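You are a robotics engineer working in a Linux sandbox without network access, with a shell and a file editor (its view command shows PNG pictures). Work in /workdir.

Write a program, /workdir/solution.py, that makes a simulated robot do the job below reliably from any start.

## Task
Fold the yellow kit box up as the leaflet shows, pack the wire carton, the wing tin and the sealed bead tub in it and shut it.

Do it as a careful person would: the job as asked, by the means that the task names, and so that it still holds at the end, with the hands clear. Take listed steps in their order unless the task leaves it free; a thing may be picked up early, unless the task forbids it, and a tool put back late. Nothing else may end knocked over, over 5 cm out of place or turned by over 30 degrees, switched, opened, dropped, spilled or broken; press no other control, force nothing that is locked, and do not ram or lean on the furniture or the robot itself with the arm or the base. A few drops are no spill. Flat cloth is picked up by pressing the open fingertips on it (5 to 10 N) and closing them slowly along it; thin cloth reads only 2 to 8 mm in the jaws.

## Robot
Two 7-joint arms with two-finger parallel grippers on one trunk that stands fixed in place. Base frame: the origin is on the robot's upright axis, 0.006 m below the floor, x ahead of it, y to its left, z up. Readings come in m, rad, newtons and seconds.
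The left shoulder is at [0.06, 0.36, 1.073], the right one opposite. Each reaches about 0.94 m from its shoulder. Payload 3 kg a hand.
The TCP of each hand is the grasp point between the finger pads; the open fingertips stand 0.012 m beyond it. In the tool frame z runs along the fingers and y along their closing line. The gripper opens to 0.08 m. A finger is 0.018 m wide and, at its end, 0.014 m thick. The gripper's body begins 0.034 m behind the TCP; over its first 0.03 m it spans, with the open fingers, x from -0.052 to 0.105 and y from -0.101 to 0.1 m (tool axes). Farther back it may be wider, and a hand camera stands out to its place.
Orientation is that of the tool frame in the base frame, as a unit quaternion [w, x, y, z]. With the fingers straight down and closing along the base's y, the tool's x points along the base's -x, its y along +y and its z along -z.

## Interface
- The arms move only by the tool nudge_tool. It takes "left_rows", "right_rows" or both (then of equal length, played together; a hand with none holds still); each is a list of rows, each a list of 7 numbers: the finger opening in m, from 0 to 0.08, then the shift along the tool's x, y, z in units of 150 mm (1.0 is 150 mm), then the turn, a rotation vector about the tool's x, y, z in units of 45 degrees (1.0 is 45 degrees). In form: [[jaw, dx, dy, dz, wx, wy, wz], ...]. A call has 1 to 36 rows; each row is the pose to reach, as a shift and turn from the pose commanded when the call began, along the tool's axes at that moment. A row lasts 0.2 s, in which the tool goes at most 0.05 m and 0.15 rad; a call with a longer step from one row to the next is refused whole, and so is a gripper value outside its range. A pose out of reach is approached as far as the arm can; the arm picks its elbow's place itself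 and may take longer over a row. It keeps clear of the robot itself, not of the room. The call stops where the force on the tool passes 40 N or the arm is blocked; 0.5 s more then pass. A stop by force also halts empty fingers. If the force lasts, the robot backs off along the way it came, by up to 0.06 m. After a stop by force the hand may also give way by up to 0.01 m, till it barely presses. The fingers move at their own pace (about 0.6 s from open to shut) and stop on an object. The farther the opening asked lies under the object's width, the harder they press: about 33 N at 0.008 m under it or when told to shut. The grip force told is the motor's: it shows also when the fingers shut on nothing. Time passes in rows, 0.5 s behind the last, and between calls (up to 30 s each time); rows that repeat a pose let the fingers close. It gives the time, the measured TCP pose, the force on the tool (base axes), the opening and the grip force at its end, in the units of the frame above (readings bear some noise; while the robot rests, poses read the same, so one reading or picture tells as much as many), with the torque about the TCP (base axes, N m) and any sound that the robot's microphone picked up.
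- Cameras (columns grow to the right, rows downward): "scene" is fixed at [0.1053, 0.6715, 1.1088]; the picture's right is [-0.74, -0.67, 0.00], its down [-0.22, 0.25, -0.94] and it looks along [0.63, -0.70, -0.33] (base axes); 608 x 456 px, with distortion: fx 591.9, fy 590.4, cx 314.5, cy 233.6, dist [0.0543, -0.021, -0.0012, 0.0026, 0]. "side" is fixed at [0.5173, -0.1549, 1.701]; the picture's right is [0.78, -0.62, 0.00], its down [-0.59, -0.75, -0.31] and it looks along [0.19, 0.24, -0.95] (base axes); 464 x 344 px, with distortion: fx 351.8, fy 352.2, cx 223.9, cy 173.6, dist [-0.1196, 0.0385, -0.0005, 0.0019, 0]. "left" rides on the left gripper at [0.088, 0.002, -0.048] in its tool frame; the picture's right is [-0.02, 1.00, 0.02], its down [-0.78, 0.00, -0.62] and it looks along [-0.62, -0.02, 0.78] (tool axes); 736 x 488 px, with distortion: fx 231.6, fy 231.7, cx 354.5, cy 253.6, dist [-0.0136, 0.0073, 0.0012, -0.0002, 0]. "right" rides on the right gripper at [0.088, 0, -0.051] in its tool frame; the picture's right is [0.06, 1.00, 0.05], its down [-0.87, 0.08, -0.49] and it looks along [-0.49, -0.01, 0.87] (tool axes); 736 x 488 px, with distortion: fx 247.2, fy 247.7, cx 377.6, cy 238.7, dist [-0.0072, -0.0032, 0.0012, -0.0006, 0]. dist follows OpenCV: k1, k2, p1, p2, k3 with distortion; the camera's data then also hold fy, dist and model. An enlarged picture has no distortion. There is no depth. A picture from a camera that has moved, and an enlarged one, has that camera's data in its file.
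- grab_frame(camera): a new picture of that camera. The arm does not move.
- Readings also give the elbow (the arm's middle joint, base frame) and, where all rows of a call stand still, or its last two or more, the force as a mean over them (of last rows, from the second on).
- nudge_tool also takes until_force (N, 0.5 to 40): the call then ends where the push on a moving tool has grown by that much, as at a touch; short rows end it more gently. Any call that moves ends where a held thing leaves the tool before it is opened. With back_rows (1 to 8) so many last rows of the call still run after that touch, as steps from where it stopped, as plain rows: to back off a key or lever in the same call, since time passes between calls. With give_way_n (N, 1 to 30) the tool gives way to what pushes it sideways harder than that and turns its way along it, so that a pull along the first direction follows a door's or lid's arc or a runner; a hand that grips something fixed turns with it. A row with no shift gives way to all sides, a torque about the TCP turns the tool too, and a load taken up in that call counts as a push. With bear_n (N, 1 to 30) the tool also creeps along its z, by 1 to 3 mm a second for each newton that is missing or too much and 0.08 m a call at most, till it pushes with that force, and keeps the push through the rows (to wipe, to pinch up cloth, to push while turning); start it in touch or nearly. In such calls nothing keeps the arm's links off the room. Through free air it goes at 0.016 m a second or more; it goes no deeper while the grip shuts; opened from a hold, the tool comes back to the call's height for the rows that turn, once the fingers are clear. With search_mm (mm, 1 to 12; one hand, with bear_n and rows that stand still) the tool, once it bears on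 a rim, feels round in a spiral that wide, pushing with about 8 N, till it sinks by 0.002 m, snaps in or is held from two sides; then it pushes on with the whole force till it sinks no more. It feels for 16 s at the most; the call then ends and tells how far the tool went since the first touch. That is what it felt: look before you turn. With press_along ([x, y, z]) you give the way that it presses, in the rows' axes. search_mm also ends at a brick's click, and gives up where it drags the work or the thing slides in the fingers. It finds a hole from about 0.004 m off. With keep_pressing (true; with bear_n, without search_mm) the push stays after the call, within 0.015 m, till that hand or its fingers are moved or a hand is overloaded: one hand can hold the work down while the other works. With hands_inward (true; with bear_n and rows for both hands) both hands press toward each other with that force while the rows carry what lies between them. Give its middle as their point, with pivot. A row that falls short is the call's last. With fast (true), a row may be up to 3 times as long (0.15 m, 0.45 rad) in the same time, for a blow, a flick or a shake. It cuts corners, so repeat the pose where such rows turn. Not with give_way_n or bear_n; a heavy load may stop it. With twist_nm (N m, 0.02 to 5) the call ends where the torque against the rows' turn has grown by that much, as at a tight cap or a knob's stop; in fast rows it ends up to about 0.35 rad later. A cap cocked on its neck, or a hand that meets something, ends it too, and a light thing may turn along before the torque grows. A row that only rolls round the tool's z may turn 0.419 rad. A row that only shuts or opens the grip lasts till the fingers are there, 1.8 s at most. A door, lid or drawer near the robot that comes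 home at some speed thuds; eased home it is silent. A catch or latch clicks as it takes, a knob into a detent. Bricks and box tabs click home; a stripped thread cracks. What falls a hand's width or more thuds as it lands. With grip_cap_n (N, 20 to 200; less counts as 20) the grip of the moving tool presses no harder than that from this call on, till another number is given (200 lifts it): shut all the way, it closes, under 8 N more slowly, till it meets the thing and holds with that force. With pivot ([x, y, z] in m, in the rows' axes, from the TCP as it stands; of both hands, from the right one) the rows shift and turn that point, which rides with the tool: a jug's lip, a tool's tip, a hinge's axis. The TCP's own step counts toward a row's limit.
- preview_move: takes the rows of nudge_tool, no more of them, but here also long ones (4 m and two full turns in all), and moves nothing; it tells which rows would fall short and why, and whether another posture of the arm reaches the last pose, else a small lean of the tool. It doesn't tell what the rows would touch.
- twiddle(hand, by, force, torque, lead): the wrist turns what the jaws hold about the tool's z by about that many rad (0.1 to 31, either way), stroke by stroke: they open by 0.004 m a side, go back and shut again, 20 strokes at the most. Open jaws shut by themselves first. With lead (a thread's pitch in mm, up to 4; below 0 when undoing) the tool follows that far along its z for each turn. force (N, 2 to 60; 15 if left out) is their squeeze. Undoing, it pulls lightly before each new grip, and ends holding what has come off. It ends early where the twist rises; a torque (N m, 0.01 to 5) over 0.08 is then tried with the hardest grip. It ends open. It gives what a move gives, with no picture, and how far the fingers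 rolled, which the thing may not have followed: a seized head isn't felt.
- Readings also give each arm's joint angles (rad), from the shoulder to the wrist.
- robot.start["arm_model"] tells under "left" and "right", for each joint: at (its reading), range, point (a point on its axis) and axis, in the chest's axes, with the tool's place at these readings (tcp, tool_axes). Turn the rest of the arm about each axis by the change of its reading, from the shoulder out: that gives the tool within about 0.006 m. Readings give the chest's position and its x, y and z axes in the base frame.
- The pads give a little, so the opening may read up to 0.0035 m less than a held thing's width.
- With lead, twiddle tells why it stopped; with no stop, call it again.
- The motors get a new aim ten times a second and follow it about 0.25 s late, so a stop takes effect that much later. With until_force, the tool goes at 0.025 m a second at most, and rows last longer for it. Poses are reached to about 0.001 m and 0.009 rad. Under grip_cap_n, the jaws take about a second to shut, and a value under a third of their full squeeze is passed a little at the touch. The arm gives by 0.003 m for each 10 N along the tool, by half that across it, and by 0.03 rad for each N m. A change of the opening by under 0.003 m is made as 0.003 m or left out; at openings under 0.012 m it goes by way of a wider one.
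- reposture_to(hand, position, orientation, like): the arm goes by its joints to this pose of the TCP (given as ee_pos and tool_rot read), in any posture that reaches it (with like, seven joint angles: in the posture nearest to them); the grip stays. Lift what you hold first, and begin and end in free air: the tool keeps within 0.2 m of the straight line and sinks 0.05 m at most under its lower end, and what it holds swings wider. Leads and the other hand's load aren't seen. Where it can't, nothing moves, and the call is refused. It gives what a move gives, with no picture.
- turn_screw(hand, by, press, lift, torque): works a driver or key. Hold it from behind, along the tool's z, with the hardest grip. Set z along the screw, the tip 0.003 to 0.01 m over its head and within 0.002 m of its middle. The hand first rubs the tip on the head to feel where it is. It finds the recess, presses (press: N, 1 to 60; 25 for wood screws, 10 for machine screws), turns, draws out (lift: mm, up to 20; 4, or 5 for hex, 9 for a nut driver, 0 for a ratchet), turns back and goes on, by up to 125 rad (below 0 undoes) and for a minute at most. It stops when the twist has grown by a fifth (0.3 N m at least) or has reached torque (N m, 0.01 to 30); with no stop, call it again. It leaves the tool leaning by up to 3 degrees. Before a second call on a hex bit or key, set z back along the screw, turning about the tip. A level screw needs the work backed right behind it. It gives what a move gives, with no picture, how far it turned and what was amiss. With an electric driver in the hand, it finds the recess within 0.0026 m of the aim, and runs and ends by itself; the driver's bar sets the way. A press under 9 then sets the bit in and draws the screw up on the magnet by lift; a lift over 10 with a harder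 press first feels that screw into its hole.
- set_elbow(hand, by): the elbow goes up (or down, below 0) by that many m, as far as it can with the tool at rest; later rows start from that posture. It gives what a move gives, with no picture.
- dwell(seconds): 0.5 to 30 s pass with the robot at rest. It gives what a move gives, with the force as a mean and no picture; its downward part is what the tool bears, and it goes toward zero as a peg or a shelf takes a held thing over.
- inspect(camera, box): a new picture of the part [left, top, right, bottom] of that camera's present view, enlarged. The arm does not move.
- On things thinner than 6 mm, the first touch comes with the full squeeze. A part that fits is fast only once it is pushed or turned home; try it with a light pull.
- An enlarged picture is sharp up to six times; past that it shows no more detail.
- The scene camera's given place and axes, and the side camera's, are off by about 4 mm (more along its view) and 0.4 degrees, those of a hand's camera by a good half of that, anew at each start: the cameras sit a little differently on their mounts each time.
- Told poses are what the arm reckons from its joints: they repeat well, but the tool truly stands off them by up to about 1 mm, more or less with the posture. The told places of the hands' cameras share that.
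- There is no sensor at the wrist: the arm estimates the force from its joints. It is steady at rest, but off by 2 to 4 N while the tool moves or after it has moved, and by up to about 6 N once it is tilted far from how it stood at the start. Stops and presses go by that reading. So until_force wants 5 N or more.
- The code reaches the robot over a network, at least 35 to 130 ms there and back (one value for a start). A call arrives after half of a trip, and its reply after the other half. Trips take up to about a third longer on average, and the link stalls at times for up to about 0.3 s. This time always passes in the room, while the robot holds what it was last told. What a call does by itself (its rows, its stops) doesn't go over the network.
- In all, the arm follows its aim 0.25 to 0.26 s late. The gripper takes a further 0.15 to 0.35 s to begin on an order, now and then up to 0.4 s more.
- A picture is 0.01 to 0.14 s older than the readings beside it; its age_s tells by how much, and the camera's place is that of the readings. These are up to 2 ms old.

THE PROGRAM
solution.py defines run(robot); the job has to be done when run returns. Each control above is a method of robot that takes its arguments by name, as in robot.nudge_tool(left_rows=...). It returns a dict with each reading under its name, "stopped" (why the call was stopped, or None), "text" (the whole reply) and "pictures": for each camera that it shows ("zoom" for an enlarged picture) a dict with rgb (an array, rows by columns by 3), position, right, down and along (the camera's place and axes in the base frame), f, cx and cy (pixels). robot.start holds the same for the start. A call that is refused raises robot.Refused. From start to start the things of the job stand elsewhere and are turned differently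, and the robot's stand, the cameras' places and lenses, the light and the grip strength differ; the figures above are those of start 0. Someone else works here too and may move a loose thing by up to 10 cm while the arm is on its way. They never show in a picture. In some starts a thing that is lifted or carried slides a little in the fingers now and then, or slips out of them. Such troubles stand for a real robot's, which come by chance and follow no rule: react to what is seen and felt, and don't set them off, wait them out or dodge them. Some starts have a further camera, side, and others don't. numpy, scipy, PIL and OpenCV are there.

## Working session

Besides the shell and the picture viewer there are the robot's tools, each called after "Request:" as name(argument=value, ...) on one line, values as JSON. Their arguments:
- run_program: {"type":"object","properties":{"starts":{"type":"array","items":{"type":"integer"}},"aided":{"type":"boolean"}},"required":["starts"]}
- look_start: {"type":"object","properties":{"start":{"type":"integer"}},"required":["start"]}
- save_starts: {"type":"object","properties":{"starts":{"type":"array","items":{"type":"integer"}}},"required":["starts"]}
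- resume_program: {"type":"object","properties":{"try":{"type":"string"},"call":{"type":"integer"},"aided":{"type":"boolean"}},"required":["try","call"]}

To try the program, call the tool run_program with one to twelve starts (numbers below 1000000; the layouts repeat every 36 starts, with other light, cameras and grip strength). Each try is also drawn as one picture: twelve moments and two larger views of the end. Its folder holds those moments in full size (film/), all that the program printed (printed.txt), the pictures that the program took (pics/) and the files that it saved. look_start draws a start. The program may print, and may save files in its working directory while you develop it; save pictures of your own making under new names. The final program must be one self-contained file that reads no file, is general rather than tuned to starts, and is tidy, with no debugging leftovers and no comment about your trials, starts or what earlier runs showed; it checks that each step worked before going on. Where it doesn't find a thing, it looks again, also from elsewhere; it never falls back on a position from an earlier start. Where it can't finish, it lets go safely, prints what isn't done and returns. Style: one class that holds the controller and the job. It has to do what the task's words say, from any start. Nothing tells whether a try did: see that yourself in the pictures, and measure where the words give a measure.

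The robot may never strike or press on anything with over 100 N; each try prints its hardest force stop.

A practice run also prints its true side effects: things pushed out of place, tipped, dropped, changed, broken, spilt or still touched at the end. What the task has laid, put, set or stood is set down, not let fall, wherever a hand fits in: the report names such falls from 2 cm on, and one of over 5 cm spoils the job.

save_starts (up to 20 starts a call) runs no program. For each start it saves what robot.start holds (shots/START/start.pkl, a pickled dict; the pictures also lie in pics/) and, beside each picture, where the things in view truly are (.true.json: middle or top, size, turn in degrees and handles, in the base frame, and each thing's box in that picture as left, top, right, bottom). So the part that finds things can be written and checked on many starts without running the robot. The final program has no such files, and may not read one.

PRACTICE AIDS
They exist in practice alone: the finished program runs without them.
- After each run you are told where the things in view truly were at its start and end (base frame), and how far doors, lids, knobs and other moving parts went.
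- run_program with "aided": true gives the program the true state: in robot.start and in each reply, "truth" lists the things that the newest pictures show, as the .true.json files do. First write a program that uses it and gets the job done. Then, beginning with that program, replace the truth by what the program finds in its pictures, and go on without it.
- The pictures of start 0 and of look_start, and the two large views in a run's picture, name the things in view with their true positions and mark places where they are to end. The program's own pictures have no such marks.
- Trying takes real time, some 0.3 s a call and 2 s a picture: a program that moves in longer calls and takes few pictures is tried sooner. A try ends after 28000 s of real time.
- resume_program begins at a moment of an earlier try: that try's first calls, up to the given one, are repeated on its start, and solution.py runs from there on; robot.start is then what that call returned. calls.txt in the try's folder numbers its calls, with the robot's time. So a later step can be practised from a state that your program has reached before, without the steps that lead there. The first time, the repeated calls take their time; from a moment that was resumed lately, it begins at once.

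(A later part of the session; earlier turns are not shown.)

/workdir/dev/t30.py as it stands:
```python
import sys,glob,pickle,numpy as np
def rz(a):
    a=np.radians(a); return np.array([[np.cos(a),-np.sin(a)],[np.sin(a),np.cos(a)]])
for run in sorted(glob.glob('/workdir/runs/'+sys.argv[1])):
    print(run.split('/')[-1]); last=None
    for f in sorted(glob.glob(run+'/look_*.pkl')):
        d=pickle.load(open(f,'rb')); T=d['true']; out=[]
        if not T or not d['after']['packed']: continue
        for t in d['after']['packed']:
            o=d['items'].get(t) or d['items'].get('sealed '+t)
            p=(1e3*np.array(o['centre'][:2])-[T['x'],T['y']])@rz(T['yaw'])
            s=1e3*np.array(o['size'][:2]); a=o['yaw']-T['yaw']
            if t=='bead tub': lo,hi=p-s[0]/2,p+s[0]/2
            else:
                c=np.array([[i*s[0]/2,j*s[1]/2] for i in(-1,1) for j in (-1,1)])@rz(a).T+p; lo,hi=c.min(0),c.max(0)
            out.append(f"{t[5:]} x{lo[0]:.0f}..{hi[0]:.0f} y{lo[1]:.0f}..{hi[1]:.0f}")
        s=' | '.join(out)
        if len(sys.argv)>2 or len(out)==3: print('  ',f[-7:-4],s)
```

Request:
run_program(starts=[46,47,48,49,50,53,54,55], aided=true)

```text
start 46: the program ran to its end; ended at 1164 s after 558 calls; force stops 0; side effects: none; picture: runs/083_start46/film.png
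truly, at the start (base frame, m): yellow kit box middle [0.68, 0.112, 0.736], turned -1.0 degrees; wire carton middle [0.808, -0.057, 0.744], turned -169.0 degrees; yellow kit box inside top [0.68, 0.114, 0.737], turned -1.0 degrees; wing tin middle [0.708, -0.164, 0.744], turned 136.0 degrees; sealed bead tub middle [0.6, -0.116, 0.745], turned -11.0 degrees; round punch middle [0.643, -0.253, 0.762], turned -85.0 degrees; round punch middle [0.686, -0.25, 0.762], turned -85.0 degrees; guide plate middle [0.654, -0.405, 0.742], turned -108.0 degrees; round punch middle [0.728, -0.246, 0.762], turned -85.0 degrees; yellow kit box left back ear middle [0.583, 0.208, 0.736], turned to 0.0 degrees (shut 90.0, open 0.0); yellow kit box left lid wing middle [0.595, 0.3, 0.736], turned to 0.0 degrees (shut 90.0, open 0.0); yellow kit box left side middle [0.581, 0.114, 0.736], turned to -0.0 degrees (shut 90.0, open 0.0); round punch middle [0.771, -0.243, 0.762], turned -85.0 degrees; punch stand middle [0.75, -0.245, 0.742], turned -85.0 degrees; cutter die middle [0.749, -0.415, 0.759], turned -109.0 degrees; yellow kit box back wall middle [0.682, 0.206, 0.736], turned to -0.0 degrees (shut 90.0, open 0.0)
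truly, at the end (base frame, m): yellow kit box middle [0.618, 0.025, 0.736], turned 61.0 degrees; yellow kit box inside top [0.617, 0.026, 0.737], turned 61.0 degrees; yellow kit box right side middle [0.655, 0.092, 0.759], turned to 89.3 degrees (shut 90.0, open 0.0); yellow kit box right lid wing middle [0.648, 0.089, 0.763], turned to 94.6 degrees (shut 90.0, open 0.0); yellow kit box right back ear middle [0.583, 0.103, 0.759], turned to 89.5 degrees (shut 90.0, open 0.0); yellow kit box lid middle [0.612, 0.028, 0.78], turned to 93.4 degrees (shut 90.0, open 0.0); yellow kit box wall top middle [0.678, -0.008, 0.782], turned to 80.8 degrees (shut 90.0, open 0.0); yellow kit box lid flap middle [0.671, -0.004, 0.761], turned to 86.1 degrees (shut 90.0, open 0.0); yellow kit box inner wall middle [0.675, -0.006, 0.76], turned to 98.2 degrees (shut 90.0, open 0.0); yellow kit box front wall middle [0.681, -0.01, 0.759], turned to 89.4 degrees (shut 90.0, open 0.0); yellow kit box back wall middle [0.555, 0.06, 0.759], turned to 87.3 degrees (shut 90.0, open 0.0); yellow kit box left lid wing middle [0.58, -0.035, 0.763], turned to 94.6 degrees (shut 90.0, open 0.0); yellow kit box left side middle [0.582, -0.042, 0.759], turned to 89.9 degrees (shut 90.0, open 0.0); round punch middle [0.643, -0.253, 0.762], turned -85.0 degrees; round punch middle [0.686, -0.25, 0.762], turned -85.0 degrees; guide plate middle [0.654, -0.405, 0.742], turned -108.0 degrees
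truly, parts that move: yellow kit box left back ear turns from 90 (shut) to 0 (open) degrees: 0 at the start, 0 to 157.7 on the way, 89.4 at the end; yellow kit box left lid wing turns from 90 (shut) to 0 (open) degrees: 0 at the start, -1.9 to 159.4 on the way, 94.6 at the end; yellow kit box left side turns from 90 (shut) to 0 (open) degrees: -0 at the start, -0 to 119.5 on the way, 89.9 at the end; yellow kit box back wall turns from 90 (shut) to 0 (open) degrees: -0 at the start, -1.2 to 90.7 on the way, 87.3 at the end; yellow kit box right side turns from 90 (shut) to 0 (open) degrees: -0 at the start, -0 to 133.4 on the way, 89.3 at the end; yellow kit box right back ear turns from 90 (shut) to 0 (open) degrees: 0 at the start, 0 to 160.6 on the way, 89.5 at the end; yellow kit box front wall turns from 90 (shut) to 0 (open) degrees: -0 at the start, -0.1 to 91.4 on the way, 89.4 at the end; yellow kit box lid turns from 90 (shut) to 0 (open) degrees: 0 at the start, -2.5 to 93.4 on the way, 93.4 at the end

start 47: the program ran to its end; ended at 1137 s after 569 calls; force stops 0; side effects: none; picture: runs/083_start47/film.png
truly, at the start (base frame, m): yellow kit box middle [0.707, 0.1, 0.747], turned 5.0 degrees; wire carton middle [0.788, -0.16, 0.754], turned 170.0 degrees; yellow kit box inside top [0.707, 0.101, 0.749], turned 5.0 degrees; wing tin middle [0.584, -0.142, 0.754], turned 83.0 degrees; sealed bead tub middle [0.717, -0.126, 0.756], turned 153.0 degrees; round punch middle [0.6, -0.243, 0.774], turned -91.0 degrees; yellow kit box back wall middle [0.699, 0.194, 0.747], turned to -0.0 degrees (shut 90.0, open 0.0); yellow kit box left back ear middle [0.601, 0.185, 0.747], turned to 0.0 degrees (shut 90.0, open 0.0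); yellow kit box left side middle [0.608, 0.091, 0.747], turned to -0.0 degrees (shut 90.0, open 0.0); round punch middle [0.644, -0.243, 0.774], turned -91.0 degrees; yellow kit box lid middle [0.692, 0.282, 0.747], turned to 0.0 degrees (shut 90.0, open 0.0); yellow kit box left lid wing middle [0.603, 0.277, 0.747], turned to 0.0 degrees (shut 90.0, open 0.0); yellow kit box right back ear middle [0.798, 0.201, 0.747], turned to 0.0 degrees (shut 90.0, open 0.0); round punch middle [0.688, -0.244, 0.774], turned -91.0 degrees; yellow kit box right side middle [0.806, 0.108, 0.747], turned to -0.0 degrees (shut 90.0, open 0.0); yellow kit box right lid wing middle [0.78, 0.293, 0.747], turned to 0.0 degrees (shut 90.0, open 0.0)
truly, at the end (base frame, m): yellow kit box middle [0.618, 0.021, 0.747], turned 61.0 degrees; yellow kit box inside top [0.617, 0.022, 0.749], turned 61.0 degrees; yellow kit box right side middle [0.655, 0.089, 0.77], turned to 89.4 degrees (shut 90.0, open 0.0); yellow kit box right lid wing middle [0.648, 0.085, 0.774], turned to 95.8 degrees (shut 90.0, open 0.0); yellow kit box lid middle [0.612, 0.025, 0.791], turned to 94.0 degrees (shut 90.0, open 0.0); yellow kit box wall top middle [0.678, -0.012, 0.793], turned to 83.2 degrees (shut 90.0, open 0.0); yellow kit box lid flap middle [0.671, -0.008, 0.771], turned to 85.6 degrees (shut 90.0, open 0.0); yellow kit box inner wall middle [0.675, -0.01, 0.771], turned to 95.9 degrees (shut 90.0, open 0.0); yellow kit box front wall middle [0.681, -0.013, 0.77], turned to 89.4 degrees (shut 90.0, open 0.0); yellow kit box back wall middle [0.554, 0.057, 0.77], turned to 87.3 degrees (shut 90.0, open 0.0); yellow kit box left lid wing middle [0.58, -0.038, 0.774], turned to 94.1 degrees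 (shut 90.0, open 0.0); yellow kit box left side middle [0.581, -0.045, 0.77], turned to 90.6 degrees (shut 90.0, open 0.0); round punch middle [0.6, -0.243, 0.774], turned -91.0 degrees; round punch middle [0.644, -0.243, 0.774], turned -91.0 degrees; box leaflet middle [0.984, 0.117, 0.878], turned -88.0 degrees; guide plate middle [0.608, -0.428, 0.752], turned -86.0 degrees
truly, parts that move: yellow kit box back wall turns from 90 (shut) to 0 (open) degrees: -0 at the start, -1.3 to 90.7 on the way, 87.3 at the end; yellow kit box left back ear turns from 90 (shut) to 0 (open) degrees: 0 at the start, 0 to 155.8 on the way, 89.4 at the end; yellow kit box left side turns from 90 (shut) to 0 (open) degrees: -0 at the start, -0 to 119.6 on the way, 90.6 at the end; yellow kit box lid turns from 90 (shut) to 0 (open) degrees: 0 at the start, -2.3 to 94 on the way, 94 at the end; yellow kit box left lid wing turns from 90 (shut) to 0 (open) degrees: 0 at the start, -0.7 to 161 on the way, 94.1 at the end; yellow kit box right back ear turns from 90 (shut) to 0 (open) degrees: 0 at the start, -0.6 to 160.5 on the way, 89.4 at the end; yellow kit box right side turns from 90 (shut) to 0 (open) degrees: -0 at the start, -0 to 134.9 on the way, 89.4 at the end; yellow kit box right lid wing turns from 90 (shut) to 0 (open) degrees: 0 at the start, 0 to 162.1 on the way, 95.8 at the end

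start 48: the program ran to its end; ended at 1141 s after 568 calls; force stops 0; side effects: none; picture: runs/083_start48/film.png
truly, at the start (base frame, m): yellow kit box middle [0.701, 0.07, 0.743], turned 21.0 degrees; wire carton middle [0.639, -0.14, 0.75], turned 105.0 degrees; yellow kit box inside top [0.701, 0.072, 0.744], turned 21.0 degrees; wing tin middle [0.695, -0.225, 0.75], turned 57.0 degrees; sealed bead tub middle [0.831, -0.208, 0.751], turned 134.0 degrees; round punch middle [0.623, -0.342, 0.772], turned -85.0 degrees; yellow kit box left back ear middle [0.575, 0.121, 0.743], turned to 0.0 degrees (shut 90.0, open 0.0); yellow kit box back wall middle [0.667, 0.158, 0.743], turned to -0.0 degrees (shut 90.0, open 0.0); yellow kit box left side middle [0.609, 0.034, 0.743], turned to 0.0 degrees (shut 90.0, open 0.0); round punch middle [0.669, -0.338, 0.772], turned -85.0 degrees; yellow kit box left lid wing middle [0.551, 0.211, 0.743], turned to 0.0 degrees (shut 90.0, open 0.0); yellow kit box lid middle [0.635, 0.241, 0.743], turned to -0.0 degrees (shut 90.0, open 0.0); round punch middle [0.716, -0.334, 0.772], turned -85.0 degrees; yellow kit box right back ear middle [0.759, 0.193, 0.743], turned to 0.0 degrees (shut 90.0, open 0.0); yellow kit box left front ear middle [0.644, -0.056, 0.743], turned to -0.0 degrees (shut 90.0, open 0.0); yellow kit box right lid wing middle [0.717, 0.276, 0.743], turned to 0.0 degrees (shut 90.0, open 0.0)
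truly, at the end (base frame, m): yellow kit box middle [0.646, 0.013, 0.743], turned 62.0 degrees; yellow kit box inside top [0.644, 0.014, 0.744], turned 62.0 degrees; yellow kit box right side middle [0.682, 0.08, 0.766], turned to 89.2 degrees (shut 90.0, open 0.0); yellow kit box right lid wing middle [0.675, 0.077, 0.77], turned to 96.7 degrees (shut 90.0, open 0.0); yellow kit box lid middle [0.64, 0.016, 0.787], turned to 93.3 degrees (shut 90.0, open 0.0); yellow kit box wall top middle [0.706, -0.02, 0.789], turned to 81.2 degrees (shut 90.0, open 0.0); yellow kit box lid flap middle [0.699, -0.016, 0.769], turned to 86.3 degrees (shut 90.0, open 0.0); yellow kit box inner wall middle [0.703, -0.018, 0.767], turned to 97.8 degrees (shut 90.0, open 0.0); yellow kit box front wall middle [0.709, -0.021, 0.766], turned to 89.4 degrees (shut 90.0, open 0.0); yellow kit box back wall middle [0.582, 0.047, 0.766], turned to 87.3 degrees (shut 90.0, open 0.0); yellow kit box left lid wing middle [0.609, -0.047, 0.77], turned to 96.9 degrees (shut 90.0, open 0.0); yellow kit box left side middle [0.61, -0.055, 0.766], turned to 90.0 degrees (shut 90.0, open 0.0); round punch middle [0.623, -0.342, 0.772], turned -85.0 degrees; round punch middle [0.669, -0.338, 0.772], turned -85.0 degrees; round punch middle [0.716, -0.334, 0.772], turned -85.0 degrees; box leaflet middle [1.033, 0.021, 0.874], turned -89.0 degrees
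truly, parts that move: yellow kit box left back ear turns from 90 (shut) to 0 (open) degrees: 0 at the start, 0 to 154.7 on the way, 89.4 at the end; yellow kit box back wall turns from 90 (shut) to 0 (open) degrees: -0 at the start, -1.2 to 90.7 on the way, 87.3 at the end; yellow kit box left side turns from 90 (shut) to 0 (open) degrees: 0 at the start, 0 to 120 on the way, 90 at the end; yellow kit box left lid wing turns from 90 (shut) to 0 (open) degrees: 0 at the start, -1.2 to 163.1 on the way, 96.9 at the end; yellow kit box lid turns from 90 (shut) to 0 (open) degrees: -0 at the start, -2.5 to 93.3 on the way, 93.3 at the end; yellow kit box right back ear turns from 90 (shut) to 0 (open) degrees: 0 at the start, 0 to 159.5 on the way, 89.5 at the end; yellow kit box left front ear turns from 90 (shut) to 0 (open) degrees: -0 at the start, -0 to 147.2 on the way, 89.6 at the end; yellow kit box right lid wing turns from 90 (shut) to 0 (open) degrees: 0 at the start, -0.7 to 163.3 on the way, 96.7 at the end

start 49: the program ran to its end; ended at 1192 s after 605 calls; force stops 0; side effects: none; picture: runs/083_start49/film.png
truly, at the start (base frame, m): yellow kit box middle [0.716, 0.117, 0.746], turned -2.0 degrees; wire carton middle [0.7, -0.094, 0.753], turned -11.0 degrees; yellow kit box inside top [0.716, 0.118, 0.748], turned -2.0 degrees; wing tin middle [0.632, -0.085, 0.753], turned 69.0 degrees; sealed bead tub middle [0.567, -0.045, 0.754], turned 80.0 degrees; round punch middle [0.595, -0.181, 0.773], turned -97.0 degrees; round punch middle [0.638, -0.186, 0.773], turned -97.0 degrees; guide plate middle [0.571, -0.331, 0.752], turned -113.0 degrees; round punch middle [0.682, -0.191, 0.773], turned -97.0 degrees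; round punch middle [0.726, -0.196, 0.773], turned -97.0 degrees; punch stand middle [0.704, -0.194, 0.752], turned -97.0 degrees; yellow kit box left back ear middle [0.621, 0.214, 0.746], turned to 0.0 degrees (shut 90.0, open 0.0); cutter die middle [0.695, -0.351, 0.77], turned -95.0 degrees; yellow kit box left side middle [0.617, 0.12, 0.746], turned to -0.0 degrees (shut 90.0, open 0.0); yellow kit box left lid wing middle [0.634, 0.306, 0.746], turned to 0.0 degrees (shut 90.0, open 0.0); round punch middle [0.769, -0.201, 0.773], turned -97.0 degrees
truly, at the end (base frame, m): yellow kit box middle [0.623, 0.082, 0.746], turned 61.0 degrees; yellow kit box inside top [0.621, 0.083, 0.748], turned 61.0 degrees; yellow kit box right lid wing middle [0.653, 0.146, 0.774], turned to 94.8 degrees (shut 90.0, open 0.0); yellow kit box right side middle [0.659, 0.15, 0.769], turned to 89.2 degrees (shut 90.0, open 0.0); yellow kit box lid middle [0.616, 0.086, 0.791], turned to 93.0 degrees (shut 90.0, open 0.0); yellow kit box wall top middle [0.683, 0.049, 0.792], turned to 81.2 degrees (shut 90.0, open 0.0); yellow kit box lid flap middle [0.675, 0.053, 0.773], turned to 86.5 degrees (shut 90.0, open 0.0); yellow kit box inner wall middle [0.679, 0.051, 0.77], turned to 97.8 degrees (shut 90.0, open 0.0); yellow kit box front wall middle [0.686, 0.048, 0.769], turned to 89.4 degrees (shut 90.0, open 0.0); yellow kit box back wall middle [0.559, 0.117, 0.769], turned to 87.2 degrees (shut 90.0, open 0.0); yellow kit box left side middle [0.586, 0.015, 0.769], turned to 90.5 degrees (shut 90.0, open 0.0); guide plate middle [0.571, -0.331, 0.752], turned -113.0 degrees; round punch middle [0.595, -0.181, 0.773], turned -97.0 degrees; round punch middle [0.638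, -0.186, 0.773], turned -97.0 degrees; box leaflet middle [0.993, 0.207, 0.877], turned -102.0 degrees; round punch middle [0.682, -0.191, 0.773], turned -97.0 degrees
truly, parts that move: yellow kit box left back ear turns from 90 (shut) to 0 (open) degrees: 0 at the start, 0 to 154.6 on the way, 89.4 at the end; yellow kit box left side turns from 90 (shut) to 0 (open) degrees: -0 at the start, -0 to 119.9 on the way, 90.5 at the end; yellow kit box left lid wing turns from 90 (shut) to 0 (open) degrees: 0 at the start, -0.8 to 159.3 on the way, 94.6 at the end; yellow kit box back wall turns from 90 (shut) to 0 (open) degrees: -0 at the start, -1.5 to 90.7 on the way, 87.2 at the end; yellow kit box right side turns from 90 (shut) to 0 (open) degrees: -0 at the start, -0 to 133.4 on the way, 89.2 at the end; yellow kit box right back ear turns from 90 (shut) to 0 (open) degrees: 0 at the start, 0 to 159.6 on the way, 89.5 at the end; yellow kit box front wall turns from 90 (shut) to 0 (open) degrees: -0 at the start, -0.1 to 91.2 on the way, 89.4 at the end; yellow kit box lid turns from 90 (shut) to 0 (open) degrees: 0 at the start, -2.4 to 93 on the way, 93 at the end

start 50: the program ran to its end; ended at 1276 s after 626 calls; force stops 0; side effects: none; picture: runs/083_start50/film.png
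truly, at the start (base frame, m): yellow kit box middle [0.725, 0.122, 0.741], turned -6.0 degrees; wire carton middle [0.566, -0.061, 0.749], turned 166.0 degrees; yellow kit box inside top [0.725, 0.124, 0.743], turned -6.0 degrees; wing tin middle [0.706, -0.162, 0.749], turned -88.0 degrees; sealed bead tub middle [0.632, -0.086, 0.75], turned 163.0 degrees; round punch middle [0.603, -0.229, 0.771], turned -96.0 degrees; round punch middle [0.65, -0.235, 0.771], turned -96.0 degrees; round punch middle [0.555, -0.224, 0.771], turned -96.0 degrees; round punch middle [0.697, -0.24, 0.771], turned -96.0 degrees; punch stand middle [0.674, -0.237, 0.748], turned -96.0 degrees; round punch middle [0.745, -0.246, 0.771], turned -96.0 degrees; round punch middle [0.792, -0.251, 0.771], turned -96.0 degrees; yellow kit box left side middle [0.626, 0.133, 0.741], turned to -0.0 degrees (shut 90.0, open 0.0); cutter die middle [0.645, -0.41, 0.764], turned -99.0 degrees; yellow kit box left back ear middle [0.637, 0.226, 0.741], turned to 0.0 degrees (shut 90.0, open 0.0); guide plate middle [0.535, -0.415, 0.746], turned -101.0 degrees
truly, at the end (base frame, m): yellow kit box middle [0.617, 0.037, 0.741], turned 62.0 degrees; yellow kit box inside top [0.615, 0.038, 0.743], turned 62.0 degrees; yellow kit box right side middle [0.653, 0.105, 0.764], turned to 89.3 degrees (shut 90.0, open 0.0); yellow kit box right lid wing middle [0.646, 0.102, 0.768], turned to 94.3 degrees (shut 90.0, open 0.0); yellow kit box lid middle [0.61, 0.041, 0.785], turned to 93.8 degrees (shut 90.0, open 0.0); yellow kit box wall top middle [0.677, 0.005, 0.787], turned to 80.9 degrees (shut 90.0, open 0.0); yellow kit box lid flap middle [0.67, 0.009, 0.766], turned to 85.8 degrees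 (shut 90.0, open 0.0); yellow kit box inner wall middle [0.674, 0.007, 0.765], turned to 98.0 degrees (shut 90.0, open 0.0); yellow kit box front wall middle [0.68, 0.003, 0.764], turned to 89.4 degrees (shut 90.0, open 0.0); yellow kit box back wall middle [0.553, 0.072, 0.764], turned to 87.3 degrees (shut 90.0, open 0.0); yellow kit box left lid wing middle [0.579, -0.023, 0.768], turned to 93.7 degrees (shut 90.0, open 0.0); yellow kit box left back ear middle [0.532, 0.025, 0.763], turned to 89.4 degrees (shut 90.0, open 0.0); yellow kit box left side middle [0.581, -0.03, 0.764], turned to 91.2 degrees (shut 90.0, open 0.0); round punch middle [0.555, -0.224, 0.771], turned -96.0 degrees; round punch middle [0.603, -0.229, 0.771], turned -96.0 degrees; guide plate middle [0.535, -0.415, 0.746], turned -101.0 degrees
truly, parts that move: yellow kit box left side turns from 90 (shut) to 0 (open) degrees: -0 at the start, -0 to 119.9 on the way, 91.2 at the end; yellow kit box left back ear turns from 90 (shut) to 0 (open) degrees: 0 at the start, 0 to 156.1 on the way, 89.4 at the end; yellow kit box left front ear turns from 90 (shut) to 0 (open) degrees: -0 at the start, -0 to 145.2 on the way, 89.6 at the end; yellow kit box back wall turns from 90 (shut) to 0 (open) degrees: -0 at the start, -1.1 to 90.7 on the way, 87.3 at the end; yellow kit box right side turns from 90 (shut) to 0 (open) degrees: -0 at the start, -0 to 134.8 on the way, 89.3 at the end; yellow kit box right back ear turns from 90 (shut) to 0 (open) degrees: 0 at the start, -0.5 to 159.8 on the way, 89.5 at the end; yellow kit box front wall turns from 90 (shut) to 0 (open) degrees: -0 at the start, -0.1 to 91.2 on the way, 89.4 at the end; yellow kit box lid turns from 90 (shut) to 0 (open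) degrees: 0 at the start, -2.6 to 93.8 on the way, 93.8 at the end

start 53: the program ran to its end; ended at 1194 s after 600 calls; force stops 0; side effects: none; picture: runs/083_start53/film.png
truly, at the start (base frame, m): yellow kit box middle [0.735, 0.202, 0.75], turned 12.0 degrees; wire carton middle [0.83, -0.07, 0.758], turned 96.0 degrees; yellow kit box inside top [0.735, 0.204, 0.751], turned 12.0 degrees; wing tin middle [0.7, -0.063, 0.757], turned -176.0 degrees; sealed bead tub middle [0.602, -0.049, 0.759], turned 102.0 degrees; yellow kit box left lid wing middle [0.609, 0.365, 0.75], turned to 0.0 degrees (shut 90.0, open 0.0); yellow kit box left back ear middle [0.619, 0.273, 0.75], turned to 0.0 degrees (shut 90.0, open 0.0); yellow kit box lid middle [0.696, 0.381, 0.75], turned to 0.0 degrees (shut 90.0, open 0.0); yellow kit box back wall middle [0.715, 0.294, 0.75], turned to -0.0 degrees (shut 90.0, open 0.0); round punch middle [0.627, -0.194, 0.78], turned -87.0 degrees; round punch middle [0.675, -0.192, 0.78], turned -87.0 degrees; yellow kit box lid flap middle [0.678, 0.464, 0.75], turned to 0.0 degrees (shut 90.0, open 0.0); yellow kit box left side middle [0.639, 0.181, 0.75], turned to -0.0 degrees (shut 90.0, open 0.0); round punch middle [0.724, -0.189, 0.78], turned -87.0 degrees; yellow kit box right lid wing middle [0.783, 0.403, 0.75], turned to 0.0 degrees (shut 90.0, open 0.0); round punch middle [0.772, -0.186, 0.78], turned -87.0 degrees
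truly, at the end (base frame, m): yellow kit box middle [0.618, 0.071, 0.75], turned 61.0 degrees; yellow kit box inside top [0.617, 0.072, 0.751], turned 61.0 degrees; yellow kit box right side middle [0.655, 0.138, 0.773], turned to 89.3 degrees (shut 90.0, open 0.0); yellow kit box right lid wing middle [0.647, 0.134, 0.777], turned to 98.2 degrees (shut 90.0, open 0.0); yellow kit box lid middle [0.612, 0.074, 0.794], turned to 93.8 degrees (shut 90.0, open 0.0); yellow kit box wall top middle [0.678, 0.038, 0.796], turned to 82.4 degrees (shut 90.0, open 0.0); yellow kit box lid flap middle [0.671, 0.042, 0.774], turned to 85.8 degrees (shut 90.0, open 0.0); yellow kit box inner wall middle [0.675, 0.04, 0.774], turned to 96.6 degrees (shut 90.0, open 0.0); yellow kit box front wall middle [0.681, 0.036, 0.773], turned to 89.4 degrees (shut 90.0, open 0.0); yellow kit box back wall middle [0.554, 0.106, 0.773], turned to 87.3 degrees (shut 90.0, open 0.0); yellow kit box left side middle [0.582, 0.004, 0.773], turned to 91.1 degrees (shut 90.0, open 0.0); round punch middle [0.627, -0.194, 0.78], turned -87.0 degrees; round punch middle [0.675, -0.192, 0.78], turned -87.0 degrees; box leaflet middle [0.995, 0.272, 0.881], turned -84.0 degrees; guide plate middle [0.652, -0.408, 0.756], turned -100.0 degrees; round punch middle [0.724, -0.189, 0.78], turned -87.0 degrees
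truly, parts that move: yellow kit box left lid wing turns from 90 (shut) to 0 (open) degrees: 0 at the start, -1.4 to 162 on the way, 96.4 at the end; yellow kit box left back ear turns from 90 (shut) to 0 (open) degrees: 0 at the start, 0 to 158.2 on the way, 89.4 at the end; yellow kit box lid turns from 90 (shut) to 0 (open) degrees: 0 at the start, -0.5 to 93.8 on the way, 93.8 at the end; yellow kit box back wall turns from 90 (shut) to 0 (open) degrees: -0 at the start, -1.5 to 90.7 on the way, 87.3 at the end; yellow kit box lid flap turns from 90 (shut) to 0 (open) degrees: 0 at the start, -2.9 to 91.4 on the way, 85.8 at the end; yellow kit box left side turns from 90 (shut) to 0 (open) degrees: -0 at the start, -0 to 120.5 on the way, 91.1 at the end; yellow kit box right lid wing turns from 90 (shut) to 0 (open) degrees: 0 at the start, 0 to 170 on the way, 98.2 at the end; yellow kit box right side turns from 90 (shut) to 0 (open) degrees: -0 at the start, -0 to 135.1 on the way, 89.3 at the end

start 54: the program ran to its end; ended at 323 s after 192 calls; force stops 0; side effects: none; picture: runs/083_start54/film.png
truly, at the start (base frame, m): yellow kit box middle [0.677, -0.111, 0.737], turned 12.0 degrees; wire carton middle [0.822, -0.301, 0.745], turned 165.0 degrees; yellow kit box inside top [0.677, -0.109, 0.739], turned 12.0 degrees; wing tin middle [0.548, -0.238, 0.744], turned -90.0 degrees; sealed bead tub middle [0.751, -0.293, 0.745], turned -23.0 degrees; yellow kit box left lid wing middle [0.55, 0.052, 0.737], turned to 0.0 degrees (shut 90.0, open 0.0); yellow kit box left back ear middle [0.56, -0.041, 0.737], turned to 0.0 degrees (shut 90.0, open 0.0); round punch middle [0.588, -0.35, 0.766], turned -96.0 degrees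; yellow kit box lid middle [0.638, 0.068, 0.737], turned to -0.0 degrees (shut 90.0, open 0.0); round punch middle [0.634, -0.355, 0.766], turned -96.0 degrees; yellow kit box lid flap middle [0.619, 0.15, 0.737], turned to 0.0 degrees (shut 90.0, open 0.0); yellow kit box back wall middle [0.657, -0.019, 0.737], turned to -0.0 degrees (shut 90.0, open 0.0); round punch middle [0.681, -0.36, 0.766], turned -96.0 degrees; yellow kit box left side middle [0.58, -0.132, 0.737], turned to 0.0 degrees (shut 90.0, open 0.0); guide plate middle [0.602, -0.533, 0.743], turned -79.0 degrees; round punch middle [0.728, -0.365, 0.766], turned -96.0 degrees
truly, at the end (base frame, m): yellow kit box middle [0.596, -0.108, 0.737], turned 8.0 degrees; wire carton middle [0.822, -0.301, 0.745], turned 165.0 degrees; yellow kit box inside top [0.596, -0.106, 0.739], turned 8.0 degrees; wing tin middle [0.529, -0.275, 0.744], turned -78.0 degrees; sealed bead tub middle [0.751, -0.293, 0.745], turned -23.0 degrees; round punch middle [0.588, -0.35, 0.766], turned -96.0 degrees; round punch middle [0.634, -0.355, 0.766], turned -96.0 degrees; yellow kit box lid flap middle [0.558, 0.157, 0.737], turned to 0.0 degrees (shut 90.0, open 0.0); round punch middle [0.681, -0.36, 0.766], turned -96.0 degrees; yellow kit box left front ear middle [0.512, -0.218, 0.737], turned to 0.0 degrees (shut 90.0, open 0.0); guide plate middle [0.602, -0.533, 0.743], turned -79.0 degrees; yellow kit box inner wall middle [0.617, -0.252, 0.737], turned to 0.0 degrees (shut 90.0, open 0.0); yellow kit box wall top middle [0.614, -0.227, 0.737], turned to 0.0 degrees (shut 90.0, open 0.0); round punch middle [0.728, -0.365, 0.766], turned -96.0 degrees; punch stand middle [0.704, -0.362, 0.744], turned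 -96.0 degrees; yellow kit box front wall middle [0.61, -0.201, 0.737], turned to 0.0 degrees (shut 90.0, open 0.0)
truly, parts that move: yellow kit box left lid wing turns from 90 (shut) to 0 (open) degrees: 0 at the start, 0 to 0 on the way, 0 at the end; yellow kit box left back ear turns from 90 (shut) to 0 (open) degrees: 0 at the start, 0 to 0 on the way, 0 at the end; yellow kit box lid turns from 90 (shut) to 0 (open) degrees: -0 at the start, -0 to -0 on the way, -0 at the end; yellow kit box lid flap turns from 90 (shut) to 0 (open) degrees: 0 at the start, 0 to 0 on the way, 0 at the end; yellow kit box back wall turns from 90 (shut) to 0 (open) degrees: -0 at the start, -0 to -0 on the way, -0 at the end; yellow kit box left side turns from 90 (shut) to 0 (open) degrees: 0 at the start, 0 to 0 on the way, 0 at the end; yellow kit box left front ear turns from 90 (shut) to 0 (open) degrees: -0 at the start, -0 to -0 on the way, 0 at the end; yellow kit box right side turns from 90 (shut) to 0 (open) degrees: -0 at the start, -0 to -0 on the way, 0 at the end
Not done: raise the left side, and all after it (not found: wing tin).

start 55: the program ran to its end; ended at 1161 s after 592 calls; force stops 0; side effects: none; picture: runs/083_start55/film.png
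truly, at the start (base frame, m): yellow kit box middle [0.718, 0.16, 0.746], turned 13.0 degrees; wire carton middle [0.673, -0.134, 0.753], turned -178.0 degrees; yellow kit box inside top [0.718, 0.161, 0.747], turned 13.0 degrees; wing tin middle [0.773, -0.107, 0.752], turned 165.0 degrees; sealed bead tub middle [0.648, -0.053, 0.754], turned -70.0 degrees; round punch middle [0.613, -0.218, 0.773], turned -89.0 degrees; round punch middle [0.658, -0.217, 0.773], turned -89.0 degrees; round punch middle [0.703, -0.216, 0.773], turned -89.0 degrees; guide plate middle [0.602, -0.389, 0.751], turned -80.0 degrees; yellow kit box left lid wing middle [0.591, 0.322, 0.746], turned to 0.0 degrees (shut 90.0, open 0.0); round punch middle [0.747, -0.215, 0.773], turned -89.0 degrees; yellow kit box left back ear middle [0.601, 0.229, 0.746], turned to 0.0 degrees (shut 90.0, open 0.0); punch stand middle [0.725, -0.215, 0.752], turned -89.0 degrees; yellow kit box lid middle [0.678, 0.339, 0.746], turned to 0.0 degrees (shut 90.0, open 0.0); cutter die middle [0.705, -0.4, 0.768], turned -79.0 degrees; yellow kit box back wall middle [0.698, 0.252, 0.746], turned to -0.0 degrees (shut 90.0, open 0.0)
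truly, at the end (base frame, m): yellow kit box middle [0.617, 0.046, 0.746], turned 61.0 degrees; yellow kit box inside top [0.615, 0.047, 0.747], turned 61.0 degrees; yellow kit box right side middle [0.654, 0.113, 0.768], turned to 89.4 degrees (shut 90.0, open 0.0); yellow kit box right lid wing middle [0.647, 0.11, 0.772], turned to 95.7 degrees (shut 90.0, open 0.0); yellow kit box lid middle [0.611, 0.05, 0.789], turned to 93.9 degrees (shut 90.0, open 0.0); yellow kit box wall top middle [0.677, 0.013, 0.791], turned to 83.6 degrees (shut 90.0, open 0.0); yellow kit box lid flap middle [0.669, 0.017, 0.77], turned to 85.7 degrees (shut 90.0, open 0.0); yellow kit box inner wall middle [0.673, 0.015, 0.769], turned to 95.5 degrees (shut 90.0, open 0.0); yellow kit box front wall middle [0.68, 0.011, 0.768], turned to 89.4 degrees (shut 90.0, open 0.0); yellow kit box back wall middle [0.554, 0.082, 0.768], turned to 87.3 degrees (shut 90.0, open 0.0); yellow kit box left lid wing middle [0.579, -0.013, 0.772], turned to 95.4 degrees (shut 90.0, open 0.0); yellow kit box left back ear middle [0.533, 0.036, 0.767], turned to 89.5 degrees (shut 90.0, open 0.0); yellow kit box left side middle [0.58, -0.02, 0.768], turned to 91.5 degrees (shut 90.0, open 0.0); round punch middle [0.613, -0.218, 0.773], turned -89.0 degrees; box leaflet middle [0.969, 0.202, 0.877], turned -87.0 degrees; guide plate middle [0.602, -0.389, 0.751], turned -80.0 degrees
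truly, parts that move: yellow kit box left lid wing turns from 90 (shut) to 0 (open) degrees: 0 at the start, -1.3 to 160.5 on the way, 95.4 at the end; yellow kit box left back ear turns from 90 (shut) to 0 (open) degrees: 0 at the start, 0 to 156.1 on the way, 89.5 at the end; yellow kit box lid turns from 90 (shut) to 0 (open) degrees: 0 at the start, -2.5 to 93.9 on the way, 93.9 at the end; yellow kit box back wall turns from 90 (shut) to 0 (open) degrees: -0 at the start, -1.2 to 90.7 on the way, 87.3 at the end; yellow kit box left side turns from 90 (shut) to 0 (open) degrees: -0 at the start, -0 to 120.2 on the way, 91.5 at the end; yellow kit box right side turns from 90 (shut) to 0 (open) degrees: -0 at the start, -0 to 134 on the way, 89.4 at the end; yellow kit box right back ear turns from 90 (shut) to 0 (open) degrees: 0 at the start, 0 to 160.1 on the way, 89.4 at the end; yellow kit box front wall turns from 90 (shut) to 0 (open) degrees: -0 at the start, -0.1 to 91.1 on the way, 89.4 at the end
```

```bash
cd /workdir && python3 dev/t30.py '083*' | awk '/start/{if(l)print p; print; l=0; next} {if(!l)print; l++; p=$0} END{print p}'; dev/A '083*' | grep -v 'held thing left' | head -70; head -30 runs/083_start54/log.txt | cut -c1-140; ls runs/083_start54 | grep spot
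```

```text
083_start46
   430 tub x-1..44 y11..56 | tin x6..44 y-44..12 | carton x-50..-2 y-26..22
   556 tub x-3..42 y7..52 | tin x3..42 y-50..6 | carton x-50..-0 y-31..19
083_start47
   442 tin x7..44 y3..57 | tub x4..44 y-38..2 | carton x-62..-17 y-23..22
   567 tin x5..43 y-3..52 | tub x3..43 y-44..-4 | carton x-62..-16 y-29..17
083_start48
   458 carton x-5..44 y13..62 | tin x7..45 y-42..12 | tub x-53..-8 y-25..20
   566 carton x-7..44 y8..59 | tin x2..41 y-49..6 | tub x-54..-9 y-28..17
083_start49
   476 tub x5..44 y15..54 | tin x7..45 y-39..15 | carton x-63..-17 y-23..23
   603 tub x5..44 y15..54 | tin x8..47 y-42..13 | carton x-61..-15 y-29..17
083_start50
   514 carton x-1..47 y12..60 | tub x4..44 y-39..1 | tin x-64..-7 y-21..19
   624 carton x-2..45 y10..57 | tub x5..45 y-42..-2 | tin x-62..-4 y-27..15
083_start53
   473 tub x3..45 y18..60 | tin x7..44 y-37..16 | carton x-51..-5 y-21..25
   598 tub x1..43 y13..55 | tin x6..43 y-42..11 | carton x-51..-3 y-27..22
083_start54
083_start55
   463 tub x2..43 y17..58 | carton x-8..42 y-50..1 | tin x-63..-25 y-28..24
   590 tub x1..42 y10..51 | carton x-9..42 y-55..-5 | tin x-61..-25 y-33..18
# 083_start46
 401 spot carton [-1.3  1.5] -1 [2. 3.] tin [-5.1  6.8] -1 [-2. -4.]
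END 556 t=1163
# 083_start47
END 567 t=1137
# 083_start48
 SETBACK 378 ['pack:907', 'check_grip:367'] the right hand has no proper grip: its jaws are 0.0 mm apart
END 566 t=1140
# 083_start49
 ! 407 pack:903 hover r F3 o0.0 e3 touch
END 603 t=1192
# 083_start50
 432 spot tub [13.  -3.8] 17 [2. 2.]
END 624 t=1276
# 083_start53
 326 look 586,108,30 err -1.9 3.2 -0.2 ba=40/36 fl=48/46
 342 look 614,109,66 err -3.1 1.9 -0.4
 375 look 613,109,66 err -3.6 1.9 -0.4 ba=40/36
 391 look 615,91,66 err -3.1 1.5 0.0
 395 spot carton [1.6 1.2] -1 [4. 5.] tin [0.2 1. ] -0 [ 2. -1.] tub [0.2 5.2] -19 [2. 2.]
 403 spot tin [-0.4 -1.4] -0 [ 0. -0.] tub [ 128.2 -188.5] -19 [0. 1.]
 ! 438 pack:903 hover r F7 o0.0 e7 touch
 473 look 615,91,66 err -3.6 1.5 0.0 ba=38/35
 494 look 616,24,66 err -3.5 1.5 0.0
END 598 t=1193
# 083_start54
 59 spot carton [0.7 1.1] -1 [3. 4.] tin [  43.8 -221.3] 0 [-2. -3.] tub [-0.6 -0.4] 23 [1. 1.]
 101 spot
 105 spot
 SETBACK 105 ['raise_side:647', 'drag_to_edge:590'] not found: wing tin
 135 spot
 139 spot
 SETBACK 139 ['raise_side:647', 'drag_to_edge:590'] not found: wing tin
 169 spot
 173 spot
 SETBACK 173 ['raise_side:647', 'drag_to_edge:590'] not found: wing tin
END 190 t=322
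# 083_start55
END 590 t=1160
 7 look 676,-110,12 err -0.5 0.5 0.4 -1.0
 ! 11 survey:1105 survey l F2 o0.0 e25 stopped in row 13 (left hand): the force on the tool changed by as much as was asked; the commanded p
 18 look 677,-111,12 err -1.0 1.0 0.4
 29 spot carton [2.  1.3] -0 [3. 4.] tin [-0.2  0.5] 0 [ 0. -2.] tub [-0.7  1. ] 23 [1. 2.]
 edge 550 -6.2 mount [ 0.3  0.6 -1. ] lane [555.  19.]
== 29 t=66 raise the left side
 41 look 626,-48,11 err -0.5 1.0 -0.4
 52 look 609,-18,10 err -1.0 0.5 -0.2
 56 spot carton [ 1.6 -0.1] -0 [4. 5.] tub [-1.1  0.6] 23 [1. 1.]
 59 spot carton [0.7 1.1] -1 [3. 4.] tin [  43.8 -221.3] 0 [-2. -3.] tub [-0.6 -0.4] 23 [1. 1.]
 71 look 606,-74,11 err -0.5 1.0 -0.6
 82 look 596,-108,8 err 0.0 0.0 0.2
 86 spot carton [1.5 1. ] -1 [3. 4.] tub [-0.7  0.2] 23 [1. 1.]
 89 spot tub [-1.2  0.7] 23 [1. 3.]
 92 spot carton [0.5 0.1] -1 [3. 4.]
 95 spot carton [1.9 2.6] -0 [3. 4.] tub [-0.7  1.2] 23 [1. 2.]
 98 spot carton [ 1.1 -0.3] -1 [3. 5.] tub [-1.6  0.9] 23 [1. 1.]
 101 spot
 105 spot
 SETBACK 105 ['raise_side:647', 'drag_to_edge:590'] not found: wing tin
 116 look 596,-108,8 err 0.0 0.5 0.4 le=2/0 ri=0/0
 120 spot carton [1.6 1. ] -1 [3. 4.] tub [-1.1  0.5] 23 [1. 1.]
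 123 spot tub [-0.6 -0. ] -22 [2. 2.]
 126 spot carton [0.6 0.2] -0 [3. 4.]
 129 spot carton [1.6 2.2] -0 [3. 4.] tub [-1.1  1. ] 23 [1. 1.]
 132 spot carton [ 1.5 -0.5] -1 [3. 5.] tub [-0.5  0.1] 23 [1. 1.]
 135 spot
 139 spot
 SETBACK 139 ['raise_side:647', 'drag_to_edge:590'] not found: wing tin
 150 look 596,-108,8 err 0.0 0.5 0.4 le=3/0 ri=0/0
spot_029.pkl
spot_056.pkl
spot_059.pkl
spot_086.pkl
spot_089.pkl
spot_092.pkl
spot_095.pkl
spot_098.pkl
spot_101.pkl
spot_105.pkl
spot_120.pkl
spot_123.pkl
spot_126.pkl
spot_129.pkl
spot_132.pkl
spot_135.pkl
spot_139.pkl
spot_154.pkl
spot_157.pkl
spot_160.pkl
spot_163.pkl
spot_166.pkl
spot_169.pkl
spot_173.pkl
```

View /workdir/runs/083_start54/film.png

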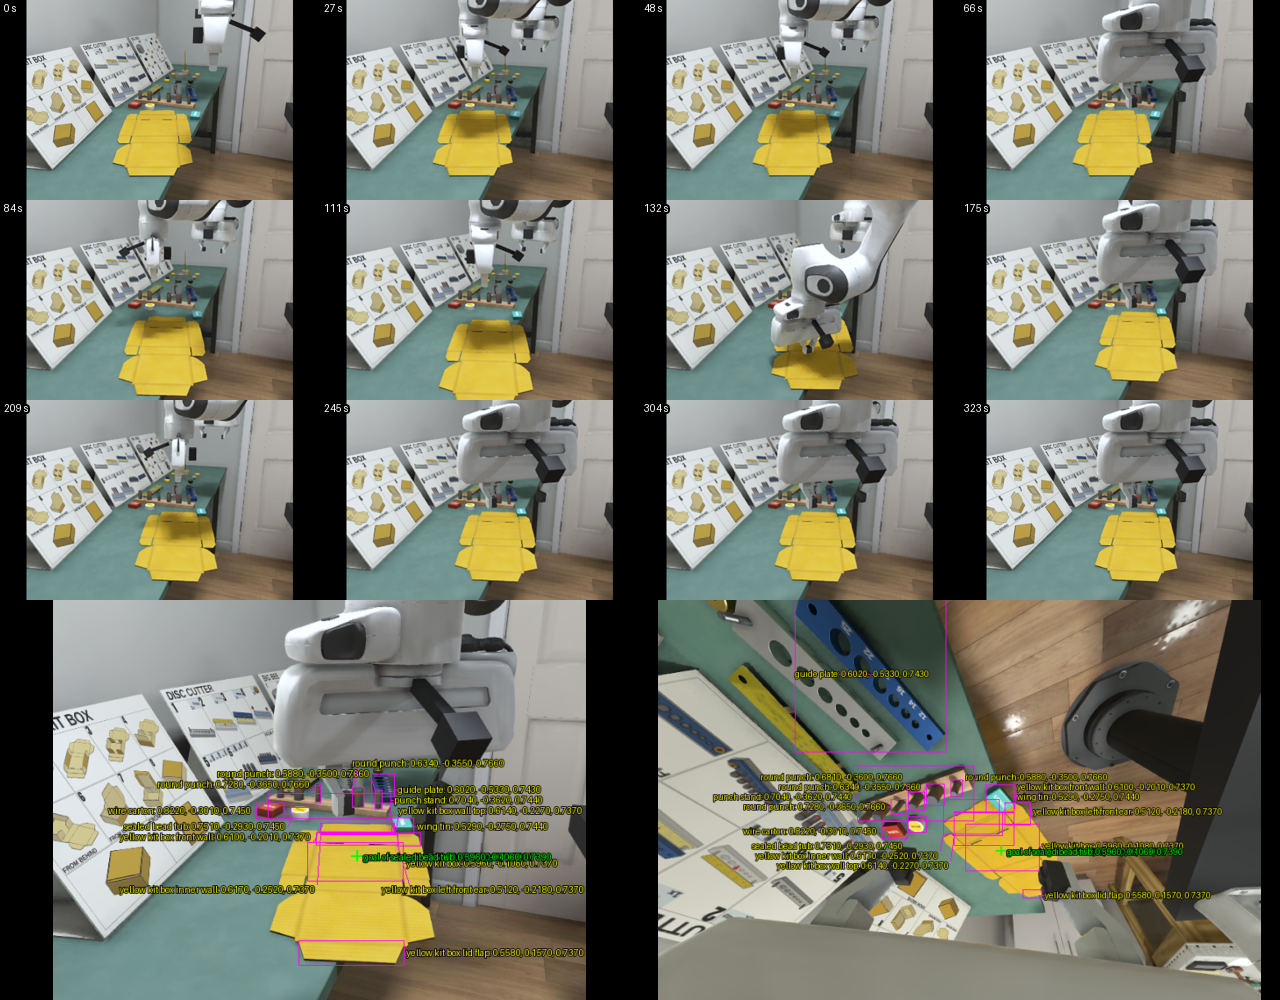

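```bash
cd /workdir && for r in 47 49 50 55 46; do echo $r; grep -E 'pack:92[0-5]' runs/083_start$r/full.txt | sed -E 's/stopped in.*now l?i?/STOP/' | cut -c1-100; done; cat dev/v3.py; cat dev/t20.py; cat dev/t6.py
```

```text
47
366 pack:920 go l F4 o36.7 g17 e1  
367 pack:924 go l F3 o36.7 g16 e0  
368 pack:925 jaws l F3 o43.6 e0  
398 pack:920 go r F4 o38.9 g20 e1  
399 pack:924 go r F1 o38.9 g20 e0  
400 pack:925 jaws r F2 o46.1 e0  
431 pack:920 go r F9 o43.2 g19 e3  y=31
432 pack:924 go r F4 o43.2 g19 e1  x=621 y=41
433 pack:925 jaws r F1 o50.0 e0  
49
366 pack:920 go r F5 o37.5 g18 e1  
367 pack:924 go r F2 o37.5 g18 e0  
368 pack:925 jaws r F2 o44.6 e0  
432 pack:920 go r F4 o37.0 g18 e1  
433 pack:924 go r F5 o37.0 g17 e0  
434 pack:925 jaws r F5 o43.9 e0  
465 pack:920 go r F6 o42.3 g17 e3  
466 pack:924 go r F7 o42.3 g17 e1  x=622 y=84
467 pack:925 jaws r F5 o49.5 e1  
50
393 pack:920 go r F3 o46.1 g17 e1  
394 pack:924 go r F1 o46.1 g17 e1  
395 pack:925 jaws r F1 o52.9 e0  
454 pack:920 go r F4 o38.9 g19 e1  
455 pack:924 go r F1 o38.9 g18 e0  
456 pack:925 jaws r F1 o45.7 e0  
503 pack:920 go r F6 o38.5 g20 e3  
504 pack:924 go r F4 o38.5 g19 e1  x=619 y=22
505 pack:925 jaws r F2 o45.4 e0  
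55
353 pack:920 go r F2 o39.8 g18 e0  
354 pack:924 go r F1 o39.8 g18 e1  
355 pack:925 jaws r F2 o46.8 e1  
403 pack:920 go r F6 o46.3 g18 e3  
404 pack:924 go r F4 o46.2 g17 e1  x=608 y=54 ya=61
405 pack:925 jaws r F1 o53.3 e0  
452 pack:920 go r F7 o49.4 g18 e3  
453 pack:924 go r F5 o49.4 g18 e1  y=57 ya=69
454 pack:925 jaws r F2 o56.4 e0  
46
353 pack:920 go r F2 o42.9 g18 e1  
354 pack:924 go r F2 o42.9 g18 e0  
355 pack:925 jaws r F2 o50.2 e0  
386 pack:920 go r F2 o38.0 g19 e3  
387 pack:924 go r F2 o38.0 g19 e0  
388 pack:925 jaws r F3 o44.8 e0  
419 pack:920 go r F3 o47.1 g17 e7 STOP 
420 pack:924 go r F3 o47.1 g17 e1  
421 pack:925 jaws r F3 o54.3 e1  
from rec import *
ims=[]
for a in sys.argv[1:]:
    run,n,t=a.split(':'); thing=[x for x in THINGS if x.endswith(t)][0]
    r=Rep(f'/workdir/runs/{run}/spot_{int(n):03d}.pkl'); middle,half=r.d['args']; half=min(half,130)
    size,low,high=PATCHES[thing]
    level=lambda z: plan_view(r.pics[-1], vec(*middle[:2], r.box['z'] + z), half)
    top=level(high); foot=level(0)
    mask=cv2.morphologyEx(thing_mask(level(low), thing) & thing_mask(top, thing), cv2.MORPH_OPEN, np.ones((5, 5)))
    ground = bare_bench(foot) | silhouette(foot, r.box)
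    for c in cv2.findContours(mask, cv2.RETR_EXTERNAL, cv2.CHAIN_APPROX_NONE)[0]:
        centre,sides,turn=cv2.minAreaRect(c); around = cv2.circle(0 * mask, np.int32(centre).tolist(), 42, 1, 10).view(bool)
        if min(sides)>10: print(a,vec(*centre),vec(*sides),ground[around].mean().round(2),round(cv2.contourArea(c)/np.prod(sides),2))
    ims+=[outline(rgb(top),mask,(0,255,0))]
show(ims,4,1.2)
"""spot_things on start pictures"""
from t19 import *
import collections
E=collections.defaultdict(list); M=collections.defaultdict(list)
for n,h,r,p,th in setups():
    if h==LEFT and 0: continue
    O={t:th.get(t) or th.get('sealed '+t) for t in THINGS}; m=1e3*np.mean([o['centre'] for o in O.values() if o],0); F=r.spot_things(p,m,220)
    for t,o in O.items():
        if not o: continue
        c=1e3*vec(*o['centre']); ray=c-p['eye']
        if t in F:
            q,turn,size=F[t]; e=(norm((q-c)[:2]),*(np.sort(size)-1e3*np.sort(o['size'][:2])),0 if t==TUB else abs(wrap(turn-o['yaw'],0,90)))
            if e[0]>20: print('FALSE',n,h,t,q)
            else: E[t].append(e)
        elif plan_view(p,c,45).seen.all() and norm(ray[:2])/-ray[2]<1.3: M[t].append(f'{n}{h[0]}')
for t,e in sorted(E.items()): print(f'{t} n{len(e)} {np.mean(e,0)} max{np.max(np.abs(e),0)} miss',*M[t])
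from rec import *
import collections,json,os
fs=[f for run in sys.argv[1:] for f in files(run,'spot') if not('057_start16' in f and int(f[-7:-4])>340)]
R=[(f,Rep(f)) for f in fs]
def test(show=True):
  E=collections.defaultdict(list); M=collections.Counter()
  for f,r in R:
    m,half=r.d['args']; half=min(half,220); F=r.spot_things(r.pics[-1],m,half)
    for t in THINGS:
        o=r.items.get(t) or r.items.get('sealed '+t)
        if not o: continue
        c=1e3*vec(*o['centre'])
        if t in F:
            p,turn,size=F[t]; e=(norm((p-c)[:2]),*(np.sort(size)-1e3*np.sort(o['size'][:2])),0 if t==TUB else abs(wrap(turn-o['yaw'],0,90))); E[t].append(e)
            if show and (e[0]>3.5 or e[3]>4 or max(abs(e[1]),abs(e[2]))>4): print('ERR',f[14:-13],f[-7:-4],t[5:],vec(*e),r.in_box(c))
        elif norm((c-m)[:2])<(110 if int(f[-7:-4])<60 else 15):
            M[t]+=1
            if show: print('MISS',f[14:-13],f[-7:-4],t[5:],half)
  print(*[f'{t} n{len(e)} miss{M[t]} {np.mean(e,0)} max{np.max(np.abs(e),0)} |' for t,e in sorted(E.items())])
if os.environ.get('SCAN'):
    for low in (1,4,7,10):
        sol.PATCHES[TIN]=((52,36),low,17.5); print(low); test(False)
else: test()
```

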